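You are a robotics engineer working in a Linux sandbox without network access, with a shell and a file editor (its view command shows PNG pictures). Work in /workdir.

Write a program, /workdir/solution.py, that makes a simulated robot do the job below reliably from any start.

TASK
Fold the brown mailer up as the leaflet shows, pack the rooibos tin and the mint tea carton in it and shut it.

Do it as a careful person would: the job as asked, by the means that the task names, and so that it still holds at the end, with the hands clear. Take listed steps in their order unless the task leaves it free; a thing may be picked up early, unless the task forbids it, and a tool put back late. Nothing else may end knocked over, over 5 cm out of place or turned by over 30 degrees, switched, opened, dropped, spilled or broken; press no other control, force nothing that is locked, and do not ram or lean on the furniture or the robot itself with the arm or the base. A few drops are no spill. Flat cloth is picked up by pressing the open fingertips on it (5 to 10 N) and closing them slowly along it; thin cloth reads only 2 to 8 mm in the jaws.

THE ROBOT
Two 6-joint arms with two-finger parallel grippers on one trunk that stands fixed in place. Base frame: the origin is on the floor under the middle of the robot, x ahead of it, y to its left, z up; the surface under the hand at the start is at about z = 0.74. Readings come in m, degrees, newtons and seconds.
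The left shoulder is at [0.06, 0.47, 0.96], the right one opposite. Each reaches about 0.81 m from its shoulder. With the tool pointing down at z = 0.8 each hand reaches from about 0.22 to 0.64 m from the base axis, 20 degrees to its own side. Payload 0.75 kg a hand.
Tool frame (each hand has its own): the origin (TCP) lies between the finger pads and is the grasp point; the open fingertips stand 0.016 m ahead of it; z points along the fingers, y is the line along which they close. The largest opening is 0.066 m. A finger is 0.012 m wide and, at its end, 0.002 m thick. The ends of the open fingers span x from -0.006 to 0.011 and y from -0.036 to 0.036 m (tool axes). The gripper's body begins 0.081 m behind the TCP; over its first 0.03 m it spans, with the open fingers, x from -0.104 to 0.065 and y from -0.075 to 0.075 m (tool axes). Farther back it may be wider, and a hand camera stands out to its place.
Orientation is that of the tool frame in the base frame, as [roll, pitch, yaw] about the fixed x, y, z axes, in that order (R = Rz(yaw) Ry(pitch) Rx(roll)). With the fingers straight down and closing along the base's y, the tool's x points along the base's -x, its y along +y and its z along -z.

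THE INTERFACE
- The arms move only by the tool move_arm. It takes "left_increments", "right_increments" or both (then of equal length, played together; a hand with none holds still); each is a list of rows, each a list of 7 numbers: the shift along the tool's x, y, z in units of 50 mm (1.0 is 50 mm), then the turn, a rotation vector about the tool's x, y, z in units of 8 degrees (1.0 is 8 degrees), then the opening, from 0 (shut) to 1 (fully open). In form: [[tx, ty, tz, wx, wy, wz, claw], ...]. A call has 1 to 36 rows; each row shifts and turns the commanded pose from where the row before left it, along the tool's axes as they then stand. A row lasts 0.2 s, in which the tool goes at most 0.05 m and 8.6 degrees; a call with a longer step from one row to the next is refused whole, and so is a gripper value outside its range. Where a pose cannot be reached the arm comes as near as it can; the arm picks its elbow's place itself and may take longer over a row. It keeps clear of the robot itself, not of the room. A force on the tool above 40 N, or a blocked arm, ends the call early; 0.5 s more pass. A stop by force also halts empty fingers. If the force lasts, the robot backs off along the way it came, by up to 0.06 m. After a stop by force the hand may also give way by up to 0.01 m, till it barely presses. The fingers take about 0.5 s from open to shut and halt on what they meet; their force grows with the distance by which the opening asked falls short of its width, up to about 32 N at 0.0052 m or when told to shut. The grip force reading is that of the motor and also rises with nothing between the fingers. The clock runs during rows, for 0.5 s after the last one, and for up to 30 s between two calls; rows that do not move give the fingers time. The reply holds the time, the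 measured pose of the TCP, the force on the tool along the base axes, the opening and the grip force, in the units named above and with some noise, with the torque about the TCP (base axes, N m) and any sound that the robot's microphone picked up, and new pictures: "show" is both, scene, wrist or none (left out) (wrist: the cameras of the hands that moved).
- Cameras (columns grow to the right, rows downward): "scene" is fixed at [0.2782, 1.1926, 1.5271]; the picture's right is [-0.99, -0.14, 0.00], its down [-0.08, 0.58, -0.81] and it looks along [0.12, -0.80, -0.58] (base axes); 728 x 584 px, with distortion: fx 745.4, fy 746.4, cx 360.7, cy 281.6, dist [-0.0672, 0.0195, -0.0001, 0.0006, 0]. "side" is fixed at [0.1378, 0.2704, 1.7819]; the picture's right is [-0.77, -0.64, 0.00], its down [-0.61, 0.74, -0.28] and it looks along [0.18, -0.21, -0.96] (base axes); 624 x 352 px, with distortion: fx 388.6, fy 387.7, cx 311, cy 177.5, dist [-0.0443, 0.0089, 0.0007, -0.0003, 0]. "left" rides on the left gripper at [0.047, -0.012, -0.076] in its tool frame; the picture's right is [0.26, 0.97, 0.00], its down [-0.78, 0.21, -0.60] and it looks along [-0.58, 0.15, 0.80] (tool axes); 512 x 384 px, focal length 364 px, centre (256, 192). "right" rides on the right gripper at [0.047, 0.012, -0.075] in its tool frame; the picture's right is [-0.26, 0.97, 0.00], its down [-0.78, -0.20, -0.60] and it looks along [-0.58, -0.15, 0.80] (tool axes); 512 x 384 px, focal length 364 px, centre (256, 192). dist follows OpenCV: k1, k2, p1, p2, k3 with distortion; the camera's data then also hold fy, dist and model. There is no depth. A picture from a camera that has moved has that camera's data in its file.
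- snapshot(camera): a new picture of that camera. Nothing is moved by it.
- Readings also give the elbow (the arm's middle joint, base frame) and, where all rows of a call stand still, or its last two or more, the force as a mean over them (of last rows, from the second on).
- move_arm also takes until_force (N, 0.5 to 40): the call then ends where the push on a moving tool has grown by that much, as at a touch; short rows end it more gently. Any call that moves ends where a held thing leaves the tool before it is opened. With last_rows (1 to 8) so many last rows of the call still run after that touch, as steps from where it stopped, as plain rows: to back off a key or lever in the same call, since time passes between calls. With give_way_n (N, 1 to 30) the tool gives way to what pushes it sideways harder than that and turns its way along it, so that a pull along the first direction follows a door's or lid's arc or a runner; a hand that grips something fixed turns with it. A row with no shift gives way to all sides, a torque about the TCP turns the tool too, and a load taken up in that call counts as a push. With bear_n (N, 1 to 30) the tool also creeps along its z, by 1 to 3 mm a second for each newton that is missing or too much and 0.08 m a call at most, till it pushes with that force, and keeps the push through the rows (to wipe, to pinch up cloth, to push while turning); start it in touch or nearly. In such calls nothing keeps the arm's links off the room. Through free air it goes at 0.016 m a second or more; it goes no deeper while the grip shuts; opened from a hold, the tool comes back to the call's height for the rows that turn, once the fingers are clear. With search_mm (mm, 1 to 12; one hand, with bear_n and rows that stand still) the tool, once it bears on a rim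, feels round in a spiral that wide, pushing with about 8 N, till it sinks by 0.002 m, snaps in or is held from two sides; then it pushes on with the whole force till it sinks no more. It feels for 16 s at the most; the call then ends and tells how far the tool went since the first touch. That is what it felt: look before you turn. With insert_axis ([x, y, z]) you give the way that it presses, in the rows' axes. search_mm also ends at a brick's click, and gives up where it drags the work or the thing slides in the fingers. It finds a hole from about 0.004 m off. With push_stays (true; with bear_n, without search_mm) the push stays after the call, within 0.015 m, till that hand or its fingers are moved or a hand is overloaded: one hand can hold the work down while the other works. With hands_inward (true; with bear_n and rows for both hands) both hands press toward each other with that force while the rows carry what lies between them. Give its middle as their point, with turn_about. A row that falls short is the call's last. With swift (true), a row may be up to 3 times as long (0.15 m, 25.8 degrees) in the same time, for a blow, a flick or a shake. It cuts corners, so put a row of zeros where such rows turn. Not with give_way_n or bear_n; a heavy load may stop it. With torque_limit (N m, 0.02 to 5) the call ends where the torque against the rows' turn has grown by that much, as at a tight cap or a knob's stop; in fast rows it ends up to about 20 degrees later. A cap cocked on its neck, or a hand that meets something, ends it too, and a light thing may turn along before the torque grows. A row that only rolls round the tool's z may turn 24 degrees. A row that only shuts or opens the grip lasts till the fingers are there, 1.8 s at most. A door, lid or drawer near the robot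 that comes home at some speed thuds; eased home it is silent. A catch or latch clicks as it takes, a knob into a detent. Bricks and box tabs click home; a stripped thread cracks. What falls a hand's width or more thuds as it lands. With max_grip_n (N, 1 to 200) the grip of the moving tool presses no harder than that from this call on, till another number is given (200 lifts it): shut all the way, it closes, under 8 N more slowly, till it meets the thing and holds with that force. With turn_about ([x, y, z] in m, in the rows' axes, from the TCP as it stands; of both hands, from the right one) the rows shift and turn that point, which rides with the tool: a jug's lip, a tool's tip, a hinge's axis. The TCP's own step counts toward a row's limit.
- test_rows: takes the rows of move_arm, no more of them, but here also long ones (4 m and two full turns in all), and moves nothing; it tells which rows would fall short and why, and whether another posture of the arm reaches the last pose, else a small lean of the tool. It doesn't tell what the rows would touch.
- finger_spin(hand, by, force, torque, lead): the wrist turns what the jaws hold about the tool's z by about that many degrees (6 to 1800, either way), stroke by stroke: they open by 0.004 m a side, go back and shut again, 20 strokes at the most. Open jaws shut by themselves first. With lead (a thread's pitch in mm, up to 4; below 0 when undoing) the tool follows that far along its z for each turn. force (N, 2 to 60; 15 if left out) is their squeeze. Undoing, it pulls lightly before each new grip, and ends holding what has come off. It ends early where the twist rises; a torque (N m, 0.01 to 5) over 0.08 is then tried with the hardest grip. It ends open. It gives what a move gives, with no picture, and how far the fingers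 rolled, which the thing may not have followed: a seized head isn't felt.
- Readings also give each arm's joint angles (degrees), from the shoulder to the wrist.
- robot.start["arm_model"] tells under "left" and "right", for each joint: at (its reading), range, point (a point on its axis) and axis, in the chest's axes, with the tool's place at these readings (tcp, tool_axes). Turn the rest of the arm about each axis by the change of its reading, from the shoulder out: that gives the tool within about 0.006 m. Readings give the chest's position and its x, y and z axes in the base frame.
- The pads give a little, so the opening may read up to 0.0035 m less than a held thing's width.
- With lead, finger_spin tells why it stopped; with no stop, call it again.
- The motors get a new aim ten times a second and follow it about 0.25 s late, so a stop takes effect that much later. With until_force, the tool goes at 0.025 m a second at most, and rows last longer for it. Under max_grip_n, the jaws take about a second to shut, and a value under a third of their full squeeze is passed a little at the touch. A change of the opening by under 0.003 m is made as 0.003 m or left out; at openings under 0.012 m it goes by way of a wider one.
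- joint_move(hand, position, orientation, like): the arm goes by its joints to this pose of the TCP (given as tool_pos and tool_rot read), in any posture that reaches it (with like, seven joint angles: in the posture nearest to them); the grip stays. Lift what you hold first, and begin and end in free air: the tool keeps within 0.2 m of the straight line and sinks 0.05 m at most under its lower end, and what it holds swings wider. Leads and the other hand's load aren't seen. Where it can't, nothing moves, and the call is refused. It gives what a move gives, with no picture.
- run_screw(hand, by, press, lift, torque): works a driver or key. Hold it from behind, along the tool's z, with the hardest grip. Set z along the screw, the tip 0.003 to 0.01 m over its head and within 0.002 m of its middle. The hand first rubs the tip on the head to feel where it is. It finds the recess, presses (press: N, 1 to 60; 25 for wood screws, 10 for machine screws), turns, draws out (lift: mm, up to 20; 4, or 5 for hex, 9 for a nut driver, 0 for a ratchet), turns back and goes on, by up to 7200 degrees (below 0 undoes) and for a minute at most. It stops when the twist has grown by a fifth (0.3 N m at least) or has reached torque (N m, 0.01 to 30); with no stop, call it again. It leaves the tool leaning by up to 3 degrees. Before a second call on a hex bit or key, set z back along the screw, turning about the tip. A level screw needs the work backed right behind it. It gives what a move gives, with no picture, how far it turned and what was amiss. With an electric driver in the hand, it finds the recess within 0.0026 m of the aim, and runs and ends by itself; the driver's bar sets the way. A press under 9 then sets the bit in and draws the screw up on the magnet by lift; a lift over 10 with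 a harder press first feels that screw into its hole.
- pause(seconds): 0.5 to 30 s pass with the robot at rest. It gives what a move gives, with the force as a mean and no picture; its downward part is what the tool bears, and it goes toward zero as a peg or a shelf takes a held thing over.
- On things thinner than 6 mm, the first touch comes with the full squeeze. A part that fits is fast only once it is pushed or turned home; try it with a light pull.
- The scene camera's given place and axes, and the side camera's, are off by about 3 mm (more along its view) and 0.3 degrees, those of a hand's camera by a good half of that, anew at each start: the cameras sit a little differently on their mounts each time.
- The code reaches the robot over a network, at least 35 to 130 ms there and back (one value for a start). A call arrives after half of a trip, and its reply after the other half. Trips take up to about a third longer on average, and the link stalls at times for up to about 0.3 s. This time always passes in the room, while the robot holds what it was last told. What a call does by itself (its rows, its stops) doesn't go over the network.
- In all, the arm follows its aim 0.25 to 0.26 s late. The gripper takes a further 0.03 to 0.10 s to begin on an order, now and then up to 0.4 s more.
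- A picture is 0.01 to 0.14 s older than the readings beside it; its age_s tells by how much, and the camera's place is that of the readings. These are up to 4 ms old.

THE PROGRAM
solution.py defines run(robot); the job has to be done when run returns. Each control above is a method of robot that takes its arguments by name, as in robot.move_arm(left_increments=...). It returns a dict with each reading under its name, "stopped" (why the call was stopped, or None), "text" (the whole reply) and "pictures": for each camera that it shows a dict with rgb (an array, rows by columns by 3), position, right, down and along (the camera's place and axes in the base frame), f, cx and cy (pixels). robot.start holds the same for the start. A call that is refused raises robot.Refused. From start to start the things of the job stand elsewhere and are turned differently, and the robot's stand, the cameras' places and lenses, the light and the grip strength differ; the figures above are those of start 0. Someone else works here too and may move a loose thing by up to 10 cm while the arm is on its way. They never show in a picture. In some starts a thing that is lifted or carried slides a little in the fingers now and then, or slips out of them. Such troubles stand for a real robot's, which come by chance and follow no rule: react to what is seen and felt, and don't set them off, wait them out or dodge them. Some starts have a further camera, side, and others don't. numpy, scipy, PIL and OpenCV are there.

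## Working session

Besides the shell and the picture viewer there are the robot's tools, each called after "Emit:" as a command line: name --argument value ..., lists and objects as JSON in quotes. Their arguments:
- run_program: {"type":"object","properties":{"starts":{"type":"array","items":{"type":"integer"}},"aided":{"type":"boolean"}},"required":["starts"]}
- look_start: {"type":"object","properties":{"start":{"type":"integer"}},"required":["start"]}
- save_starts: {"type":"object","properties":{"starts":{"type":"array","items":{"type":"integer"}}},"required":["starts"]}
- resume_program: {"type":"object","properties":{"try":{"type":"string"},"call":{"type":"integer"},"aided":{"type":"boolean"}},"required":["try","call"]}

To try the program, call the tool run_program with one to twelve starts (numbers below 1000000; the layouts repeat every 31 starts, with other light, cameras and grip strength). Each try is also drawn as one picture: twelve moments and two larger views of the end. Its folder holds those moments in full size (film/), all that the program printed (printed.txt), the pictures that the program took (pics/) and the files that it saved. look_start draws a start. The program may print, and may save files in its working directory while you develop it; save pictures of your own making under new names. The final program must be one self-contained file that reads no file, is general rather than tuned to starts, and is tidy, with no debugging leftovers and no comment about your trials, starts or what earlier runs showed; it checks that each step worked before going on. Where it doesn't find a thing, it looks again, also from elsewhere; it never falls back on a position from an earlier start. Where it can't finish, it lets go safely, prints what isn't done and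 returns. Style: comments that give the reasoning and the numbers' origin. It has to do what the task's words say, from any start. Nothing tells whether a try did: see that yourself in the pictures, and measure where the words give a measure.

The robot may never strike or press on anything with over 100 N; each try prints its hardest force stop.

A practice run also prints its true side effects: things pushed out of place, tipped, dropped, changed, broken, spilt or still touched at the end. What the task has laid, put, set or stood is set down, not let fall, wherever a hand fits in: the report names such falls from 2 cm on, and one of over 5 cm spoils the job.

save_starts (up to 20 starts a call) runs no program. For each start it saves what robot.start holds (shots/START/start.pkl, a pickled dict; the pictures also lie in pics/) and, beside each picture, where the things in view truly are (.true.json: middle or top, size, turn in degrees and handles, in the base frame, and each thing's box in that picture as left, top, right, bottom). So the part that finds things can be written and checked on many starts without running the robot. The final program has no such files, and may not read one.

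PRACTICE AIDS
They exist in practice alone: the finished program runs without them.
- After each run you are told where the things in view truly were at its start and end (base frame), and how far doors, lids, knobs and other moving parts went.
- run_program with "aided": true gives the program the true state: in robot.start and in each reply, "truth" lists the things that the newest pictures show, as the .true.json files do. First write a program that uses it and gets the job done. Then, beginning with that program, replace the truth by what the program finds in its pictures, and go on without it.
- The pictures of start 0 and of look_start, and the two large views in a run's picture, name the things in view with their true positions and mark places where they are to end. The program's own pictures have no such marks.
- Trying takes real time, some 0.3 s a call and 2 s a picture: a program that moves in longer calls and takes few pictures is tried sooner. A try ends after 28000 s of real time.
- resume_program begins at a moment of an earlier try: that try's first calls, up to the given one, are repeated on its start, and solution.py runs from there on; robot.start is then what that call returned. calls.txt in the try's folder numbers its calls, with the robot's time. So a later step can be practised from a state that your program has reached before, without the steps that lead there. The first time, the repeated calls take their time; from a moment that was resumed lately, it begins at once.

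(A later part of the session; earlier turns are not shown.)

```bash
cd /workdir; cat src/4_sight.py
```

```text
# ---------------------------------------------------------------------------------------------------
# Sight
# ---------------------------------------------------------------------------------------------------

# Length and width of the two things to pack, and their common height, measured in pictures of them.
GOODS = {'rooibos tin': (0.080, 0.050), 'mint tea carton': (0.086, 0.046)}
GOODS_HEIGHT = 0.018
# The hand cameras' places on the tools, from the robot's description.
MOUNTS = {side: pose([0.0471, -0.0124 * sign(side), -0.0752],
                     frame([-0.5768, 0.1528 * sign(side), 0.8025], x=np.array([0.256 * sign(side), 0.9667, 0])))
          for side in SIDES}
# Three edges of the open +y finger that its camera sees, and three points that bound the finger's root.
FINGER_EDGES = np.array([[(-1.7, 33, 16.4), (7.8, 33, 16.4)], [(-1.7, 33, 16.4), (-18.2, 37.5, -30)],
                         [(7.8, 36.3, 16.4), (17.4, 55.6, -30)]]) / 1e3
FINGER_ROOT = np.array([(23, 38, -55), (-27, 40, -55), (23, 66, -55)]) / 1e3
# Maps of the table have cells of 5 mm and cover all that the arms can reach.
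CELL, MAP_CORNER = 0.005, np.array([-0.15, -0.75])
MAP = np.stack(np.meshgrid(np.arange(220), np.arange(300), indexing='ij'), -1) * CELL + MAP_CORNER


def cells(points):
    return tuple(np.clip(np.round((points[:, :2] - MAP_CORNER) / CELL), 0, np.subtract(MAP.shape[:2], 1)).astype(int).T)


def lens(picture, points):
    """Pixels (as array indices) of points given in the camera's own frame."""
    z = np.maximum(points[..., 2], 1e-3)
    x, y = points[..., 0] / z, points[..., 1] / z
    if 'dist' in picture:
        k1, k2, p1, p2, k3 = picture['dist']
        r = np.minimum(x * x + y * y, 2)
        gain = 1 + k1 * r + k2 * r ** 2 + k3 * r ** 3
        x, y = (x * gain + 2 * p1 * x * y + p2 * (r + 2 * x * x), y * gain + p1 * (r + 2 * y * y) + 2 * p2 * x * y)
    return np.stack([x * picture['f'] + picture['cx'], y * picture.get('fy', picture['f']) + picture['cy']], -1) - 0.5


def sample(image, pixels):
    return map_coordinates(image, [pixels[..., 1], pixels[..., 0]], order=1, cval=np.nan)


def paint(image, corners):
    cv2.fillPoly(image, [np.int32(corners * 8)], 1, cv2.LINE_8, 3)


def paint_blank(image, T, scale=1.0):
    """Draw the flat blank on a map of the table."""
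    for outline in OUTLINES.values():
        paint(image, (apply(T, outline * scale)[:, :2] - MAP_CORNER)[:, ::-1] / CELL)


def goods_corners(name):
    length, width = GOODS[name]
    return (np.array(list(np.ndindex(2, 2, 2))) - [0.5, 0.5, 0]) * [length, width, GOODS_HEIGHT]


def patches(mask):
    """The convex hulls of a mask's patches, the largest last."""
    mask = cv2.morphologyEx(np.uint8(mask), cv2.MORPH_CLOSE, np.ones((5, 5), np.uint8))
    outlines = sorted(cv2.findContours(mask, cv2.RETR_EXTERNAL, cv2.CHAIN_APPROX_SIMPLE)[0], key=cv2.contourArea)
    return [np.float32(cv2.convexHull(outline)) for outline in outlines if cv2.contourArea(outline) > 15]


def normals_of(tangents):
    return np.c_[tangents[:, 1], -tangents[:, 0]] / (np.linalg.norm(tangents, axis=1)[:, None] + 1e-12)


class View:
    """A picture, the readings it was taken at, and what each of its pixels shows.

    Colours are log(red / green) and log(blue / green) less those of the green table, which takes out
    both shade and the camera's cast. The card then lies near (0.3, -0.17), the tin near (0.8, -0.05),
    the carton near (-0.35, -0.37) and their pale labels near (0.16, 0.05).
    """

    def __init__(self, name, picture, tints, q=None, width=None):
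        self.name, self.picture, self.q, self.width = name, picture, q, width
        logs = np.log(cv2.GaussianBlur(picture['rgb'].astype(np.float32), (0, 0), 0.7) + 4)
        self.light, self.red = logs[..., 1], logs[..., 0] - logs[..., 1]
        colour = cv2.GaussianBlur(np.dstack([self.red, logs[..., 2] - logs[..., 1]]), (0, 0), 1.0)
        r, b = colour.transpose(2, 0, 1)
        greenish = (abs(r + 0.17) < 0.15) & (abs(r + b + 0.29) < 0.11) & (self.light > np.log(70))
        if name not in tints and greenish.mean() > 0.03:
            tints[name] = np.median(colour[greenish], 0)
        r, b = (colour - tints.get(name, (-0.14, -0.12))).transpose(2, 0, 1)
        self.card = (r > 0.19) & (r < 0.6) & (b < -0.08) & (b > -0.6) & (self.light > np.log(30))
        self.table = (abs(r) < 0.085) & (abs(b) < 0.07) & (self.light > np.log(40))
        self.goods = {'rooibos tin': (r > 0.4) & (b > -0.22 * r), 'mint tea carton': (r < -0.12) & (b < -0.13)}
        self.pale = (abs(r - 0.17) < 0.09) & (abs(b - 0.06) < 0.1) & (self.light > np.log(110))
        self.fingers = self.find_fingers()
        self.votes = np.float32(self.card * 1.0 - self.table) * ~self.fingers
        self.small = cv2.resize(self.votes, None, fx=1 / 4, fy=1 / 4, interpolation=cv2.INTER_AREA)

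    def find_fingers(self):
        """Where a hand camera's own fingers are, with a margin of 8 pixels."""
        mask = np.zeros(self.light.shape, np.uint8)
        if self.name in SIDES:
            finger = np.vstack([FINGER_EDGES.reshape(-1, 3), FINGER_ROOT]) - (OPEN - self.width) / 2 * Y
            for k in (1, -1):
                hull = cv2.convexHull(np.int32(lens(self.picture, apply(inv(MOUNTS[self.name]), finger * [1, k, 1]))))
                cv2.fillPoly(mask, [hull], 1)
                cv2.polylines(mask, [hull], True, 1, 16)
        return mask > 0

    def find_edges(self, pixels, normals, reach):
        """How far along each normal an evenly lit face of card ends, and whether it does within reach."""
        d = np.arange(-reach - 4, reach + 2.1, 0.5)
        line = pixels[:, None] + d[None, :, None] * normals[:, None]
        aside = 1.5 * normals_of(normals)[:, None]
        light, red, card = ((sample(image, line - aside) + sample(image, line) + sample(image, line + aside)) / 3
                            for image in (self.light, self.red, np.float32(self.card)))
        i = np.arange(8, len(d) - 4)
        even = np.exp(-((light[:, i - 8] - light[:, i - 4]) / 0.12) ** 2)
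        contrast = abs(light[:, i - 2] - light[:, i + 2]) + 2 * np.maximum(red[:, i - 2] - red[:, i + 2], 0)
        strength = np.nan_to_num(contrast * card[:, i - 6] * even)
        slope = np.nan_to_num(np.hypot(light[:, i - 1] - light[:, i + 1], red[:, i - 1] - red[:, i + 1]))
        peak = np.zeros(slope.shape, bool)
        peak[:, 1:-1] = (slope[:, 1:-1] >= slope[:, :-2]) & (slope[:, 1:-1] > slope[:, 2:])
        row, best = np.arange(len(pixels)), (np.minimum(strength, 0.4) * peak * np.exp(-0.5 * (d[i] / reach) ** 2)).argmax(1)
        found = peak[row, best] & (strength[row, best] > 0.09)
        best = np.clip(best, 1, len(i) - 2)
        a, b, c = (slope[row, best + k] for k in (-1, 0, 1))
        return d[i][best] + 0.25 * np.clip((a - c) / (a - 2 * b + c - 1e-9), -2, 2), found


class World:
    """A Kalman filter over the arms' joint offsets, the cameras' mounts, and the mailer's pose and hinges.

    The hands lie some degrees from where they are read. Nearly all of that is a constant offset of each
    joint, which views of the blank from a few postures fix to within a millimetre at the fingertips.
    """
    OFFSETS = {'left': slice(0, 6), 'right': slice(12, 18)}
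    CAMERAS = {'left': slice(6, 12), 'right': slice(18, 24), 'scene': slice(24, 30), 'side': slice(30, 36)}
    MAILER, ANGLES, SIZE = slice(36, 39), slice(39, 55), 55

    def __init__(self, start):
        self.chain = {side: Chain(start['arm_model'][side], start['chest position']) for side in SIDES}
        # The first doubts are the errors that the robot's description gives.
        arm = [*np.radians([1.5, 1.5, 1.5, 3, 3, 3]), 0.0012, 0.0012, 0.002, 0.003, 0.003, 0.003]
        fixed = [0.003, 0.003, 0.006, 0.006, 0.006, 0.006]
        self.x = np.zeros(self.SIZE)
        self.P = np.diag(np.square(arm * 2 + fixed * 2 + [0.1, 0.1, 0.5] + [1e-4] * len(HINGES)))
        # Maps of where bare table has been seen, and of where either that or the flat blank has.
        self.bare, self.clear = np.zeros((2, *MAP.shape[:2]), bool)

    def mailer(self, x=None):
        x, y, yaw = (self.x if x is None else x)[self.MAILER]
        return on_table(x, y, np.degrees(yaw))

    def panels(self, x=None):
        x = self.x if x is None else x
        mailer = self.mailer(x)
        return {name: mailer @ T for name, T in fold(x[self.ANGLES]).items()}

    def slot(self, hinge):
        return self.ANGLES.start + HINGES.index(hinge)

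    def angle(self, hinge):
        return np.degrees(self.x[self.slot(hinge)])

    def reset(self, i, value, doubt):
        self.P[i, :] = self.P[:, i] = 0
        self.x[i], self.P[i, i] = value, doubt ** 2

    def expect(self, angles, doubt=5):
        for hinge, angle in angles.items():
            self.reset(self.slot(hinge), np.radians(angle), np.radians(doubt))

    def expect_mailer(self, T, doubt):
        """Set the mailer's pose; it turns by about 7 radians for each metre that it is shifted by mishap."""
        values = *T[:2, 3], np.arctan2(T[1, 0], T[0, 0])
        for i, value, scale in zip(range(self.MAILER.start, self.MAILER.stop), values, (1, 1, 7)):
            self.reset(i, value, doubt * scale)

    def camera(self, view, x=None):
        x = self.x if x is None else x
        if view.name in SIDES:
            T = self.chain[view.name].fk(view.q + x[self.OFFSETS[view.name]]) @ MOUNTS[view.name]
        else:
            T = pose(view.picture['position'], frame(view.picture['along'], x=np.array(view.picture['right'])))
        return nudged(T, x[self.CAMERAS[view.name]])

    # Coarse fit: the model's silhouette against the pixels of card and of table, at a quarter of the size.

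    def silhouettes(self, views, x):
        panels = self.panels(x)
        for view in views:
            mask, to_camera = np.zeros(view.small.shape, np.uint8), inv(self.camera(view, x))
            for name, T in panels.items():
                points = apply(to_camera @ T, OUTLINES[name])
                if points[:, 2].max() > 0.02:
                    points[:, 2] = np.maximum(points[:, 2], 0.02)
                    paint(mask, (lens(view.picture, points) + 0.5) / 4 - 0.5)
            yield view, mask

    def over_clear_table(self, view, x):
        f, cx, cy = (view.picture[key] / 4 for key in ('f', 'cx', 'cy'))
        from_map = [(0, CELL, MAP_CORNER[0]), (CELL, 0, MAP_CORNER[1]), (0, 0, TABLE), (0, 0, 1)]
        to_view = [(f, 0, cx - 0.5), (0, f, cy - 0.5), (0, 0, 1)] @ inv(self.camera(view, x))[:3] @ from_map
        inner = cv2.erode(np.uint8(self.clear), np.ones((5, 5), np.uint8))
        return cv2.warpPerspective(inner, to_view, view.small.shape[::-1], flags=cv2.INTER_NEAREST) > 0

    def cover(self, views, x):
        return sum((mask * view.small).sum() for view, mask in self.silhouettes(views, x))

    def mismatch(self, views, x):
        """The share of the model that lies on bare table, plus that of a band round it that shows card.

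        The floor and wooden things are as brown as card, so the band counts only over the clear table.
        """
        counts = np.zeros(4)
        for view, mask in self.silhouettes(views, x):
            core = cv2.erode(mask, np.ones((3, 3), np.uint8)) > 0
            band = cv2.dilate(mask, np.ones((11, 11), np.uint8)) > cv2.dilate(mask, np.ones((3, 3), np.uint8))
            band &= self.over_clear_table(view, x)
            counts += [(view.small[core] < -0.5).sum(), (view.small[core] > 0.5).sum(),
                       (view.small[band] > 0.5).sum(), (view.small[band] < -0.5).sum()]
        if counts[1] < 100:
            return 1.0
        return counts[0] / counts[:2].sum() + counts[2] / max(counts[2:].sum(), 1)

    def search(self, views, x, rounds=8, n=100):
        """Cross-entropy search for the best cover, along those doubts that move the outline visibly."""
        root = np.linalg.cholesky(self.P + 1e-14 * np.eye(self.SIZE))
        J = np.vstack([self.jacobian(view, x, *self.edges(view, x, hide=False)) for view in views]) @ root
        if not len(J):
            return x
        _, pixels, directions = np.linalg.svd(J / np.sqrt(len(J)), full_matrices=False)
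        basis = root @ directions[:max(1, (pixels > 1.5).sum())].T
        score = lambda y: self.cover(views, x + basis @ y) - 8 * y @ y
        rng, mean, spread = np.random.default_rng(0), np.zeros(basis.shape[1]), 1.5 * np.eye(basis.shape[1])
        best = mean
        for _ in range(rounds):
            top = np.array(sorted(rng.multivariate_normal(mean, spread, n), key=score)[-n // 8:])
            move = top.mean(0) - mean
            spread = 0.35 * spread + 0.65 * np.atleast_2d(np.cov(top.T, bias=True)) + 0.3 * np.outer(move, move)
            mean = mean + move
            best = max(best, top[-1], mean, key=score)
        return x + basis @ best

    def scan(self, views, x, hinges):
        """Try each hinge over its whole range; it leaves its expected angle only for a clearly better cover."""
        x = x.copy()
        for hinge in hinges:
            i = self.slot(hinge)

            def score(angle):
                x[i] = angle
                return self.cover(views, x) - 25 * min(abs(angle - self.x[i]) / np.radians(15), 1)
            x[i] = max([self.x[i], *np.radians(np.arange(-40 * ('ear' in hinge), 121, 4))], key=score)
        return x

    # Fine fit: the model's edges against the edges in the pictures.

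    def edges(self, view, x, hide=True):
        """The edge points that the view should show: place, panel, pixel and outward normal in the picture."""
        camera, panels = self.camera(view, x), self.panels(x)
        to_camera, eye = inv(camera), camera[:3, 3]
        owner, hinge = EDGES[:, :2].T.astype(int)
        poses = np.array(list(panels.values()))[owner]
        points, along, out = (np.einsum('nij,nj->ni', poses[:, :3, :3], EDGES[:, i:i + 3]) for i in (2, 5, 8))
        points += poses[:, :3, 3]
        facing = (poses[:, :3, 2] * (eye - points)).sum(1) / np.linalg.norm(eye - points, axis=1)
        points += poses[:, :3, 2] * (np.sign(facing) * THICK / 2)[:, None]
        local = apply(to_camera, points)
        pixels = lens(view.picture, local)
        # A face seen at under 10 degrees is too thin, and a crease shows only from 35 degrees on.
        shown = ((local[:, 2] > 0.03) & (pixels > 4).all(1) & (pixels < np.subtract(view.light.shape[::-1], 5)).all(1)
                 & (abs(facing) > 0.17) & ((hinge < 0) | (abs(x[self.ANGLES][hinge]) > 0.6)))
        shown[shown] &= ~view.fingers[tuple(pixels[shown, ::-1].astype(int).T)]
        if hide:
            shown[shown] &= first_hit(panels, eye, points[shown], owner[shown]) > 1 - 0.0015 / local[shown, 2]
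        points, pixels = points[shown], pixels[shown]
        along, out = (lens(view.picture, apply(to_camera, points + 1e-4 * v[shown])) - pixels for v in (along, out))
        normals = normals_of(along)
        return points, owner[shown], pixels, normals * np.sign((out * normals).sum(1))[:, None]

    def jacobian(self, view, x, points, owner, pixels, normals):
        """By how many pixels each edge point moves along its normal for a change of each unknown."""
        camera, J = self.camera(view, x), np.zeros((len(points), self.SIZE))
        local = apply(inv(camera), points)
        gain = np.stack([((lens(view.picture, local + 1e-6 * e) - pixels) * normals).sum(1) / 1e-6
                         for e in np.eye(3)], 1) @ camera[:3, :3].T
        about = lambda axis, point: (np.cross(axis, points - point) * gain).sum(1)
        J[:, self.CAMERAS[view.name]] = -np.column_stack(
            [gain @ camera[:3, :3], *(about(axis, camera[:3, 3]) for axis in camera[:3, :3].T)])
        if view.name in SIDES:
            _, joints, axes = self.chain[view.name].place(view.q + x[self.OFFSETS[view.name]])
            J[:, self.OFFSETS[view.name]] = -np.column_stack(list(map(about, axes, joints)))
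        J[:, self.MAILER] = np.c_[gain[:, :2], about(Z, self.mailer(x)[:3, 3])]
        panels = self.panels(x)
        for i, hinge in enumerate(HINGES):
            T, (_, point, axis, _) = panels[hinge], PANELS[hinge]
            J[:, self.slot(hinge)] = about(T[:3, :3] @ axis, apply(T, point)) * CARRIES[owner, i]
        return J

    def refine(self, views, start, prior):
        """Iterated robust Kalman update. Returns how many edge points fit, the state and its covariance.

        Each picture gets a pose error of its own (0.4 mm, 0.07 degrees), so that none is trusted too far.
        """
        n, extra = self.SIZE, np.zeros(6 * len(views))
        z, z0 = np.r_[start, extra], np.r_[prior, extra]
        known = np.diag(np.r_[np.zeros(n), np.tile([0.0004] * 3 + [0.0012] * 3, len(views)) ** -2.0])
        known[:n, :n] = np.linalg.inv(self.P)
        for reach in (12, 7, 4, 3):
            rows, errors = [], []
            for i, view in enumerate(views):
                points, owner, pixels, normals = self.edges(view, z[:n])
                J = np.zeros((len(points), len(z)))
                J[:, :n] = self.jacobian(view, z[:n], points, owner, pixels, normals)
                J[:, n + 6 * i:n + 6 * i + 6] = J[:, self.CAMERAS[view.name]]
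                error, found = view.find_edges(pixels + normals * (J[:, n:] @ z[n:])[:, None], normals, reach)
                rows.append(J[found])
                errors.append(error[found])
            J, error, change, scale = np.vstack(rows), np.concatenate(errors), np.zeros(len(z)), reach / 3.5
            for _ in range(10):
                weight = (1 + ((error - J @ change) / scale) ** 2) ** -2 / max(scale, 1.2) ** 2
                information = known + J.T @ (J * weight[:, None])
                change = np.linalg.solve(information, J.T @ (weight * error) - known @ (z - z0))
            z += change
        return (abs(error - J @ change) < 1.3).sum(), z[:n], np.linalg.inv(information)[:n, :n]

    def look(self, views, hinges=(), rounds=8, guesses=()):
        """Fit the state to the views, if it can be made to match them.

        The hinges named may be anywhere. Each guess is another set of angles that they are likely to have.
        """
        starts, fits = [self.scan(views, self.x, hinges)], []
        starts.append(self.scan(views, self.search(views, starts[0], rounds), hinges))
        for guess in guesses:
            starts.append(starts[1].copy())
            starts[-1][[self.slot(hinge) for hinge in guess]] = np.radians(list(guess.values()))
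        for start in starts:
            prior = self.x.copy()
            for hinge in hinges:
                prior[self.slot(hinge)] = start[self.slot(hinge)]
            count, x, P = self.refine(views, start, prior)
            fits.append((count * (1 - 3 * self.mismatch(views, x)), x, P))
        merit, x, P = max(fits, key=lambda fit: fit[0])
        good = bool(merit > 20 and self.mismatch(views, x) < 0.1)
        if good:
            self.x, self.P = x, P
        return good

    def fit_mount(self, view):
        """The fingers' edges are fixed to the tool, so they show how its camera sits on it."""
        lines = FINGER_EDGES - (OPEN - view.width) / 2 * Y
        lines = np.concatenate([lines, lines * [1, -1, 1]])
        along = np.repeat(lines[:, 1] - lines[:, 0], 8, 0)
        points = np.repeat(lines[:, 0], 8, 0) + np.tile(np.linspace(0.15, 0.8, 8), 6)[:, None] * along
        inside = np.repeat([[0.001, 0.041, -0.005], [0.001, -0.041, -0.005]], 24, 0)
        project = lambda mount, p: lens(view.picture, apply(inv(nudged(MOUNTS[view.name], mount)), p))
        i, grey, change = self.CAMERAS[view.name], np.exp(view.light), np.zeros(self.SIZE)
        for reach in (14, 5):
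            mount = (self.x + change)[i]
            pixels = project(mount, points)
            normals = normals_of(project(mount, points + 1e-3 * along) - pixels)
            normals *= np.sign(((pixels - project(mount, inside)) * normals).sum(1))[:, None]
            d = np.arange(-reach, reach, 0.25)
            grey_at = lambda k: sample(grey, pixels[:, None] + (d + k)[None, :, None] * normals[:, None])
            rise = np.nan_to_num(grey_at(0.7) - grey_at(-0.7)) * (grey_at(-3) < 90)  # the fingers are dark
            found = rise.max(1) > 8
            J = np.zeros((found.sum(), self.SIZE))
            J[:, i] = np.stack([((project(mount + 1e-6 * e, points) - pixels) * normals).sum(1) / 1e-6
                                for e in np.eye(6)], 1)[found]
            error, weight = d[rise.argmax(1)][found] + J @ change, np.ones(len(J))
            for _ in range(6):
                P = np.linalg.inv(np.linalg.inv(self.P) + J.T @ (J * weight[:, None]) / 4)
                change = P @ (J.T @ (weight * error)) / 4
                weight = (1 + ((error - J @ change) / 1.5) ** 2) ** -2
        self.x, self.P = self.x + change, P

    # Searches over the whole table.

    def plan(self, view, image):
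        """An image of the view's size, laid out as a map of the table."""
        local = apply(inv(self.camera(view)), np.dstack([MAP, np.full(MAP.shape[:2], TABLE + THICK / 2)]))
        pixels = np.float32(np.where(local[..., 2:] > 0.03, lens(view.picture, local), -9))
        return cv2.remap(np.float32(image), pixels[..., 0], pixels[..., 1], cv2.INTER_LINEAR)

    def map_table(self, views):
        blank = np.zeros(MAP.shape[:2], np.uint8)
        paint_blank(blank, self.mailer())
        for view in views:
            self.bare |= self.plan(view, view.table) > 0.5
        self.clear = cv2.morphologyEx(blank | self.bare, cv2.MORPH_CLOSE, np.ones((5, 5), np.uint8)) > 0

    def find_blank(self, views):
        """Match the flat blank's outline, with a rim of table 30 mm wide, at every place and turn."""
        seen, matches = np.float32(sum(self.plan(view, view.votes) for view in views).clip(-1, 1)), []
        for yaw in range(-90, 91, 3):
            shape = np.zeros((131, 131), np.uint8)
            paint_blank(shape, on_table(*MAP[65, 65], yaw))
            template = np.float32(2.0 * shape - cv2.dilate(shape, np.ones((13, 13), np.uint8)))
            _, match, _, (j, i) = cv2.minMaxLoc(cv2.matchTemplate(seen, template, cv2.TM_CCORR))
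            matches.append((match, *MAP[i + 65, j + 65], yaw))
        self.expect_mailer(on_table(*max(matches)[1:]), 0.012)

    def find_goods(self, view, name, floor=TABLE):
        """The best fit of a thing lying at that height to patches of its colour: (overlap, pose).

        The colour shows as a rim round a pale label, and glare may wash parts of it out. So all sets of the
        largest patches are tried, each with the label that it partly encloses. A perfect overlap is 1.
        """
        camera, (height, width) = self.camera(view), view.light.shape
        border = np.float32([(0, 0), (width - 1, 0), (width - 1, height - 1), (0, height - 1)])
        rims, labels = patches(view.goods[name])[-4:], patches(view.pale)
        lying = lambda v: pose([v[0] / 1e3, v[1] / 1e3, floor], turn(Z, v[2]))
        best, to_camera, corners = (0.0, None), inv(camera), goods_corners(name)
        for group in (group for n in range(1, 5) for group in combinations(rims, n)):
            hull = cv2.convexHull(np.vstack(group))
            hull = cv2.convexHull(np.vstack([hull] + [
                label for label in labels if cv2.intersectConvexConvex(label, hull)[0] > 0.25 * cv2.contourArea(label)]))

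            def misfit(v):
                outline = cv2.convexHull(np.float32(lens(view.picture, apply(to_camera @ lying(v), corners))))
                both = cv2.intersectConvexConvex(outline, hull)[0]
                return -both / (cv2.intersectConvexConvex(outline, border)[0] + cv2.contourArea(hull) - both)
            centre = (hull[:, 0].mean(0) - [view.picture['cx'], view.picture['cy']]) / view.picture['f']
            ray = camera[:3, :3] @ [*centre, 1]
            place = camera[:3, 3] + ray * (floor + GOODS_HEIGHT / 2 - camera[2, 3]) / ray[2]
            if cv2.contourArea(hull) < 40 or ray[2] > -0.1 or not (0.1 < place[0] < 0.75 and abs(place[1]) < 0.7):
                continue
            for guess in sorted(([*place[:2] * 1e3, yaw] for yaw in range(0, 180, 15)), key=misfit)[:2]:
                simplex = np.vstack([guess, guess + np.diag([10, 10, 12])])
                fit = minimize(misfit, guess, method='Nelder-Mead', options={'initial_simplex': simplex, 'xatol': 0.2})
                best = max(best, (-fit.fun, lying(fit.x)), key=lambda b: b[0])
        return best
```

```bash
cd /workdir; cat src/5_motion.py
```

```text
# ---------------------------------------------------------------------------------------------------
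# Motion
# ---------------------------------------------------------------------------------------------------

# From here a hand is clear of the mailer in any state, and its camera takes in the whole of it.
WATCH = pose([0, 0.25, 0.12], tilt(-90, 25, -90))


class Hand:
    """One arm. Its poses and forces are given in the mailer's frame, and as if it were the left arm."""

    def __init__(self, bot, side):
        self.bot, self.side, self.world, self.chain = bot, side, bot.world, bot.world.chain[side]
        self.read(bot.robot.start)
        self.restart()
        self.opening = self.width

    def read(self, reply):
        R = Rotation.from_euler('xyz', reply[self.side + '_tool_rot'], degrees=True).as_matrix()
        self.measured = pose(reply[self.side + '_tool_pos'], R)
        rough = np.radians(reply[self.side + '_joint angles'])[Chain.JOINTS]
        self.reading = self.chain.ik(self.measured, rough)  # the pose is read more finely than the joints
        self.width = reply[self.side + '_gripper_width']
        self.moment = np.array(reply[self.side + '_moment'])

    def restart(self):
        """Take the measured pose for the commanded one, as the robot does when it stops a move."""
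        self.commanded, self.q, self.force, self.way = self.measured, self.reading, NO_FORCE, np.zeros(6)

    @property
    def other(self):
        return self.bot.hands[1 - SIDES.index(self.side)]

    @property
    def offsets(self):
        return self.world.x[World.OFFSETS[self.side]]

    def true_pose(self, q):
        return self.chain.fk(q + self.offsets)

    def to_base(self, T):
        return self.world.mailer() @ sided(self.side, T)

    def from_base(self, T):
        return sided(self.side, inv(self.world.mailer()) @ T)

    @property
    def now(self):
        return self.from_base(self.true_pose(self.reading))

    @property
    def post(self):
        """Where the hand watches from. It follows the mailer, but not its turn and not far aside."""
        x, y = self.world.mailer()[:2, 3]
        return self.from_base(on_table(max(x, 0.31), np.clip(y, -0.05, 0.05)) @ sided(self.side, WATCH))

    def hinge(self, name):
        """The hinge of that name; of a pair, the one on this hand's side."""
        return name if name in HINGES else f'{self.side} {name}'

    def angle(self, name):
        return self.world.angle(self.hinge(name))

    def plan(self):
        return Plan(self)

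    def commands(self, steps):
        """For each step of a plan, the poses to command (within a row's limits), the opening and the force.

        The joints are springs with friction, so the command leads the wanted pose by the friction's lag
        and by the deflection that gives the wanted force. That sets forces far better than they are read.
        """
        out, A = [], self.commanded
        settled = (self.q if self.force.any() else self.reading).copy()
        least = np.radians(0.08)
        for q, opening, F in steps:
            T, J = self.chain.jacobian(q)
            bend, more = (J.T @ np.r_[f, np.cross(T[:3, :3] @ TIP, f)] / STIFFNESS for f in (F, F - self.force))
            # A push that only eases keeps its lead; reversing that would let go altogether.
            moves, loads = abs(q - settled) > least, (abs(more) > least) & ((F - self.force) @ F >= 0)
            self.way = np.where(moves, np.sign(q - settled), np.where(loads, np.sign(more), self.way))
            settled[moves] = q[moves]
            B = self.chain.fk(q + self.chain.lead(q, self.way) + bend)
            distance, angle = gap(A, B)
            n = int(np.ceil(max(distance / 0.049, angle / 7.9, 1e-9)))
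            out.append([(between(A, B, (k + 1) / n), opening, F) for k in range(n)])
            A, self.q, self.opening, self.force = B, q, opening, F
        return out

    def row(self, T, opening):
        """The row of move_arm that takes the commanded pose to T."""
        D, self.commanded = inv(self.commanded) @ T, T
        claw = float(np.clip(opening / OPEN, 0, 1))
        return [*(D[:3, 3] / 0.05).tolist(), *(np.degrees(rotvec(D[:3, :3])) / 8).tolist(), claw]


class Plan:
    """A hand's next moves, built up by chained calls.

    Each step lasts 0.2 s and holds the joint readings to reach, the opening, and the force that the
    fingertips are to exert. An opening or a push stays until another one is given.
    """

    def __init__(self, hand):
        self.hand, self.steps = hand, []
        self.q, self.opening, self.force = hand.q, hand.opening, hand.force

    @property
    def end(self):
        return self.hand.from_base(self.hand.true_pose(self.q))

    def add(self, q, opening, force):
        self.q, self.opening, self.force = q, self.opening if opening is None else opening, force
        self.steps.append((self.q, self.opening, self.force))

    def reaching(self, T, true_q):
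        q = true_q - self.hand.offsets
        if gap(self.hand.true_pose(q), T)[0] > 2e-4 or self.hand.chain.room(q) < 2:
            raise Trouble(f'the {self.hand.side} hand cannot reach {T[:3, 3].round(3)}')
        return q

    def line(self, *targets, opening=None, push=None, step=0.025, spin=6):
        """Straight lines through the targets, by at most step, spin and 5 N at a time."""
        hand = self.hand
        for target in targets:
            A, B, F = hand.true_pose(self.q), hand.to_base(target), self.force
            G = F if push is None else hand.world.mailer()[:3, :3] @ (push * [1, sign(hand.side), 1])
            distance, angle = gap(A, B)
            n = max(1, int(np.ceil(max(distance / step, angle / spin, np.linalg.norm(G - F) / 5) - 1e-6)))
            for t in np.arange(1, n + 1) / n:
                T = between(A, B, t)
                self.add(self.reaching(T, hand.chain.ik(T, self.q + hand.offsets)), opening, F + (G - F) * t)
        return self

    def swing(self, target, opening=None):
        """Even turns of the joints to the target, slower at the end so that the arm does not overrun."""
        chain, start, T = self.hand.chain, self.q, self.hand.to_base(target)
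        change = self.reaching(T, chain.posture(T)) - start
        path = [chain.fk(start + change * t) for t in np.linspace(0, 1, 9)]
        n = int(np.ceil(8 * max(max(d / 0.04, a / 7) for d, a in map(gap, path, path[1:]))))
        done = np.cumsum([0.5] + [1] * max(n - 1, 0) + [0.5, 0.2])
        for t in done / done[-1]:
            self.add(start + change * t, opening, NO_FORCE)
        return self

    def retire(self):
        return self.swing(self.hand.post, OPEN)

    def stay(self, n, opening=None):
        for _ in range(n):
            self.add(self.q, opening, self.force)
        return self

    def by(self, x=0.0, y=0.0, z=0.0, **options):
        return self.line(shifted(self.end, x, y, z), **options)

    def back(self, distance, **options):
        return self.line(backed(self.end, distance), **options)

    def relax(self):
        return self.line(self.end, push=NO_FORCE)

    def press(self, T, force):
        return self.line(shifted(T, z=0.006), T, step=0.01).line(T, push=-force * Z)

    def run(self, **options):
        return self.hand.bot.run(self, **options)


class Bot:
    """The robot: it plays plans, takes pictures and keeps the World up to date."""

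    def __init__(self, robot):
        self.robot, self.world = robot, World(robot.start)
        self.hands = self.left, self.right = [Hand(self, side) for side in SIDES]
        self.fixed_cameras = [name for name in robot.start['pictures'] if name not in SIDES]
        self.things = [Thing(name, self) for name in GOODS]
        self.tints, self.locked = {}, set()

    @property
    def nearer(self):
        """The hand on the side that the mailer has strayed to."""
        return self.left if self.world.mailer()[1, 3] > 0 else self.right

    def call(self, control, **arguments):
        try:
            return getattr(self.robot, control)(**arguments)
        except self.robot.Refused as refusal:
            raise Unfinished(f'the robot refused a call: {refusal}')

    def clearance(self, plans, alone=False):
        """The least room between a hand and the table, the robot's plate or (unless alone) the other hand."""
        steps = {hand: [(hand.q, hand.opening, None)] for hand in self.hands}
        steps.update({plan.hand: plan.steps for plan in plans})
        least = np.inf
        for i in range(max(map(len, steps.values()))):
            places = {hand: (hand.side, hand.true_pose(q), opening) for hand, own in steps.items()
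                      for q, opening, _ in [own[min(i, len(own) - 1)]]}
            for hand, (side, T, opening) in places.items():
                points = apply(T, hand_points(side, opening))
                if any(plan.hand is hand for plan in plans):
                    least = min(least, distance_to_plate(points), points[:BODY_POINTS, 2].min() - TABLE)
                if not alone:
                    least = min(least, distance_to_hand(points, *places[hand.other]))
        return least

    def room_to_card(self, hand, q, opening, standing=False):
        """The room between a hand and the mailer, or only those of its parts that stand off the table."""
        card = np.vstack([apply(T, CARD_POINTS[name]) for name, T in self.world.panels().items()])
        card = card[card[:, 2] > TABLE + 0.01] if standing else card
        return distance_to_hand(card, hand.side, hand.true_pose(q), opening) if len(card) else np.inf

    def run(self, *plans, carrying=False, **options):
        """Play the plans together. Returns the number of clicks heard.

        Two kinds of stop are no mishap, and the move is taken up where it ended. Card that slides between
        closing jaws counts as lost. And a hand that presses on purpose reads up to 20 N of friction on top,
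        so that a mere jolt can trip the limit; that is let pass once.
        """
        if self.clearance(plans) < -0.002:
            raise Trouble('a hand would run into the robot or the table')
        hands, n, aims, clicks = [plan.hand for plan in plans], max(len(plan.steps) for plan in plans), [], 0
        commands = [plan.hand.commands(plan.steps + plan.steps[-1:] * (n - len(plan.steps))) for plan in plans]
        for step in zip(*commands):
            aims += [{hand: poses[min(k, len(poses) - 1)] for hand, poses in zip(hands, step)}
                     for k in range(max(map(len, step)))]
        jolted = False
        while aims:
            reply = self.call('move_arm', **options, **{
                hand.side + '_increments': [hand.row(*aim[hand][:2]) for aim in aims[:36]] for hand in aims[0]})
            for hand in self.hands:
                hand.read(reply)
            clicks += reply.get('heard', '').count('click')
            stop = reply['stopped']
            if not stop:
                aims = aims[36:]
                continue
            # A stop also eases off a hand that was holding still, which then has to press again.
            row, still = re.search(r'row (\d+)', stop), {h: (h.commanded, h.opening, h.force) for h in self.hands}
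            aims = [{**still, **aim} for aim in aims[int(row[1]) - 1 if row else 0:]] or [still]
            jolt = not jolted and any(f'({hand.side} hand): the force' in stop and np.linalg.norm(F) > 8
                                      for hand, (_, _, F) in aims[0].items())
            if not (jolt or ('left the tool' in stop and not carrying)):
                for hand in self.hands:
                    hand.restart()
                raise Trouble(stop)
            aims[:1] = [{hand: (between(hand.measured, T, t), *rest) for hand, (T, *rest) in aims[0].items()}
                        for t in (0.33, 0.67, 1)]
            jolted |= jolt
            for hand in self.hands:
                hand.commanded = hand.measured
        return clicks

    def view(self, name, picture):
        hand = dict(zip(SIDES, self.hands)).get(name)
        return View(name, picture, self.tints, *((hand.reading, hand.width) if hand else ()))

    def snap(self, cameras):
        return [self.view(name, self.call('snapshot', camera=name)['pictures'][name]) for name in cameras]

    def look(self, *outcomes, cameras=('left', 'right', 'scene')):
        """Find the mailer again. Each outcome gives angles that the last step may have left hinges at.

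        The first outcome is the likeliest, but those hinges may be anywhere, or have stayed as they were.
        Any other hinge that is bent may have given by a few degrees. The mailer mostly creeps by some
        millimetres; if it is not found there, it is sought as far off as someone may have moved it.
        """
        world, views = self.world, self.snap(cameras)
        free, before = [hinge for hinge in HINGES if hinge not in self.locked], world.mailer()
        expected = outcomes[0] if outcomes else {}
        guesses = [*outcomes[1:], {hinge: world.angle(hinge) for hinge in expected}] if outcomes else []
        world.expect({hinge: world.angle(hinge) for hinge in free if abs(world.angle(hinge)) > 2}, 3)
        world.expect(expected, 8)
        for doubt, hinges in ((0.005, expected), (0.04, expected), (0.005, free), (0.08, free)):
            world.expect({hinge: world.angle(hinge) for hinge in hinges}, 8)
            world.expect_mailer(before, doubt)
            if world.look(views, hinges, 6 if doubt < 0.01 else 14, guesses):
                if gap(before, world.mailer())[0] > 0.012:  # a fit from far off is rough
                    world.expect_mailer(world.mailer(), 0.005)
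                    world.look(views, hinges)
                return views
        raise Trouble('the mailer is not seen as expected')

    def watch(self, *outcomes):
        self.run(*(hand.plan().retire().stay(2) for hand in self.hands))
        for hand in self.hands:
            # In free air a hand comes to rest within 5 mm of its aim, unless its commands have lost count.
            aim = hand.chain.fk(hand.q)
            if gap(hand.measured, aim)[0] > 0.008:
                hand.commanded, hand.q = hand.measured @ inv(aim) @ hand.commanded, hand.reading
        views = self.look(*outcomes)
        for thing in self.things:
            thing.follow(views)

    def withdraw(self):
        """Ease off, let go, and take each hand out by the way that brushes least card."""
        self.run(*(hand.plan().relax().stay(2) for hand in self.hands))
        holding = [hand for hand in self.hands if hand.width - hand.opening > 0.001]
        if holding:
            self.run(*(hand.plan().stay(4, min(hand.width + 0.02, OPEN)) for hand in holding), max_grip_n=200)
        for hand in self.hands:
            ways = []
            for back, out, up in ((0, 0, 0), (0.08, 0, 0), (0, 0, 0.09), (0, 0.08, 0.02), (0.04, 0.03, 0.08),
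                                  (0, 0.03, 0), (0.12, 0, 0.02), (0, 0.06, 0.08)):
                try:
                    plan = hand.plan().back(back, step=0.01).by(y=out, z=up, step=0.01).swing(hand.post)
                except Trouble:
                    continue
                brushed = sum(max(0.004 - self.room_to_card(hand, q, opening), 0) for q, opening, _ in plan.steps)
                if self.clearance([plan]) > -0.002:
                    ways.append((brushed, plan))
            if ways:
                min(ways, key=lambda way: way[0])[1].run()
```

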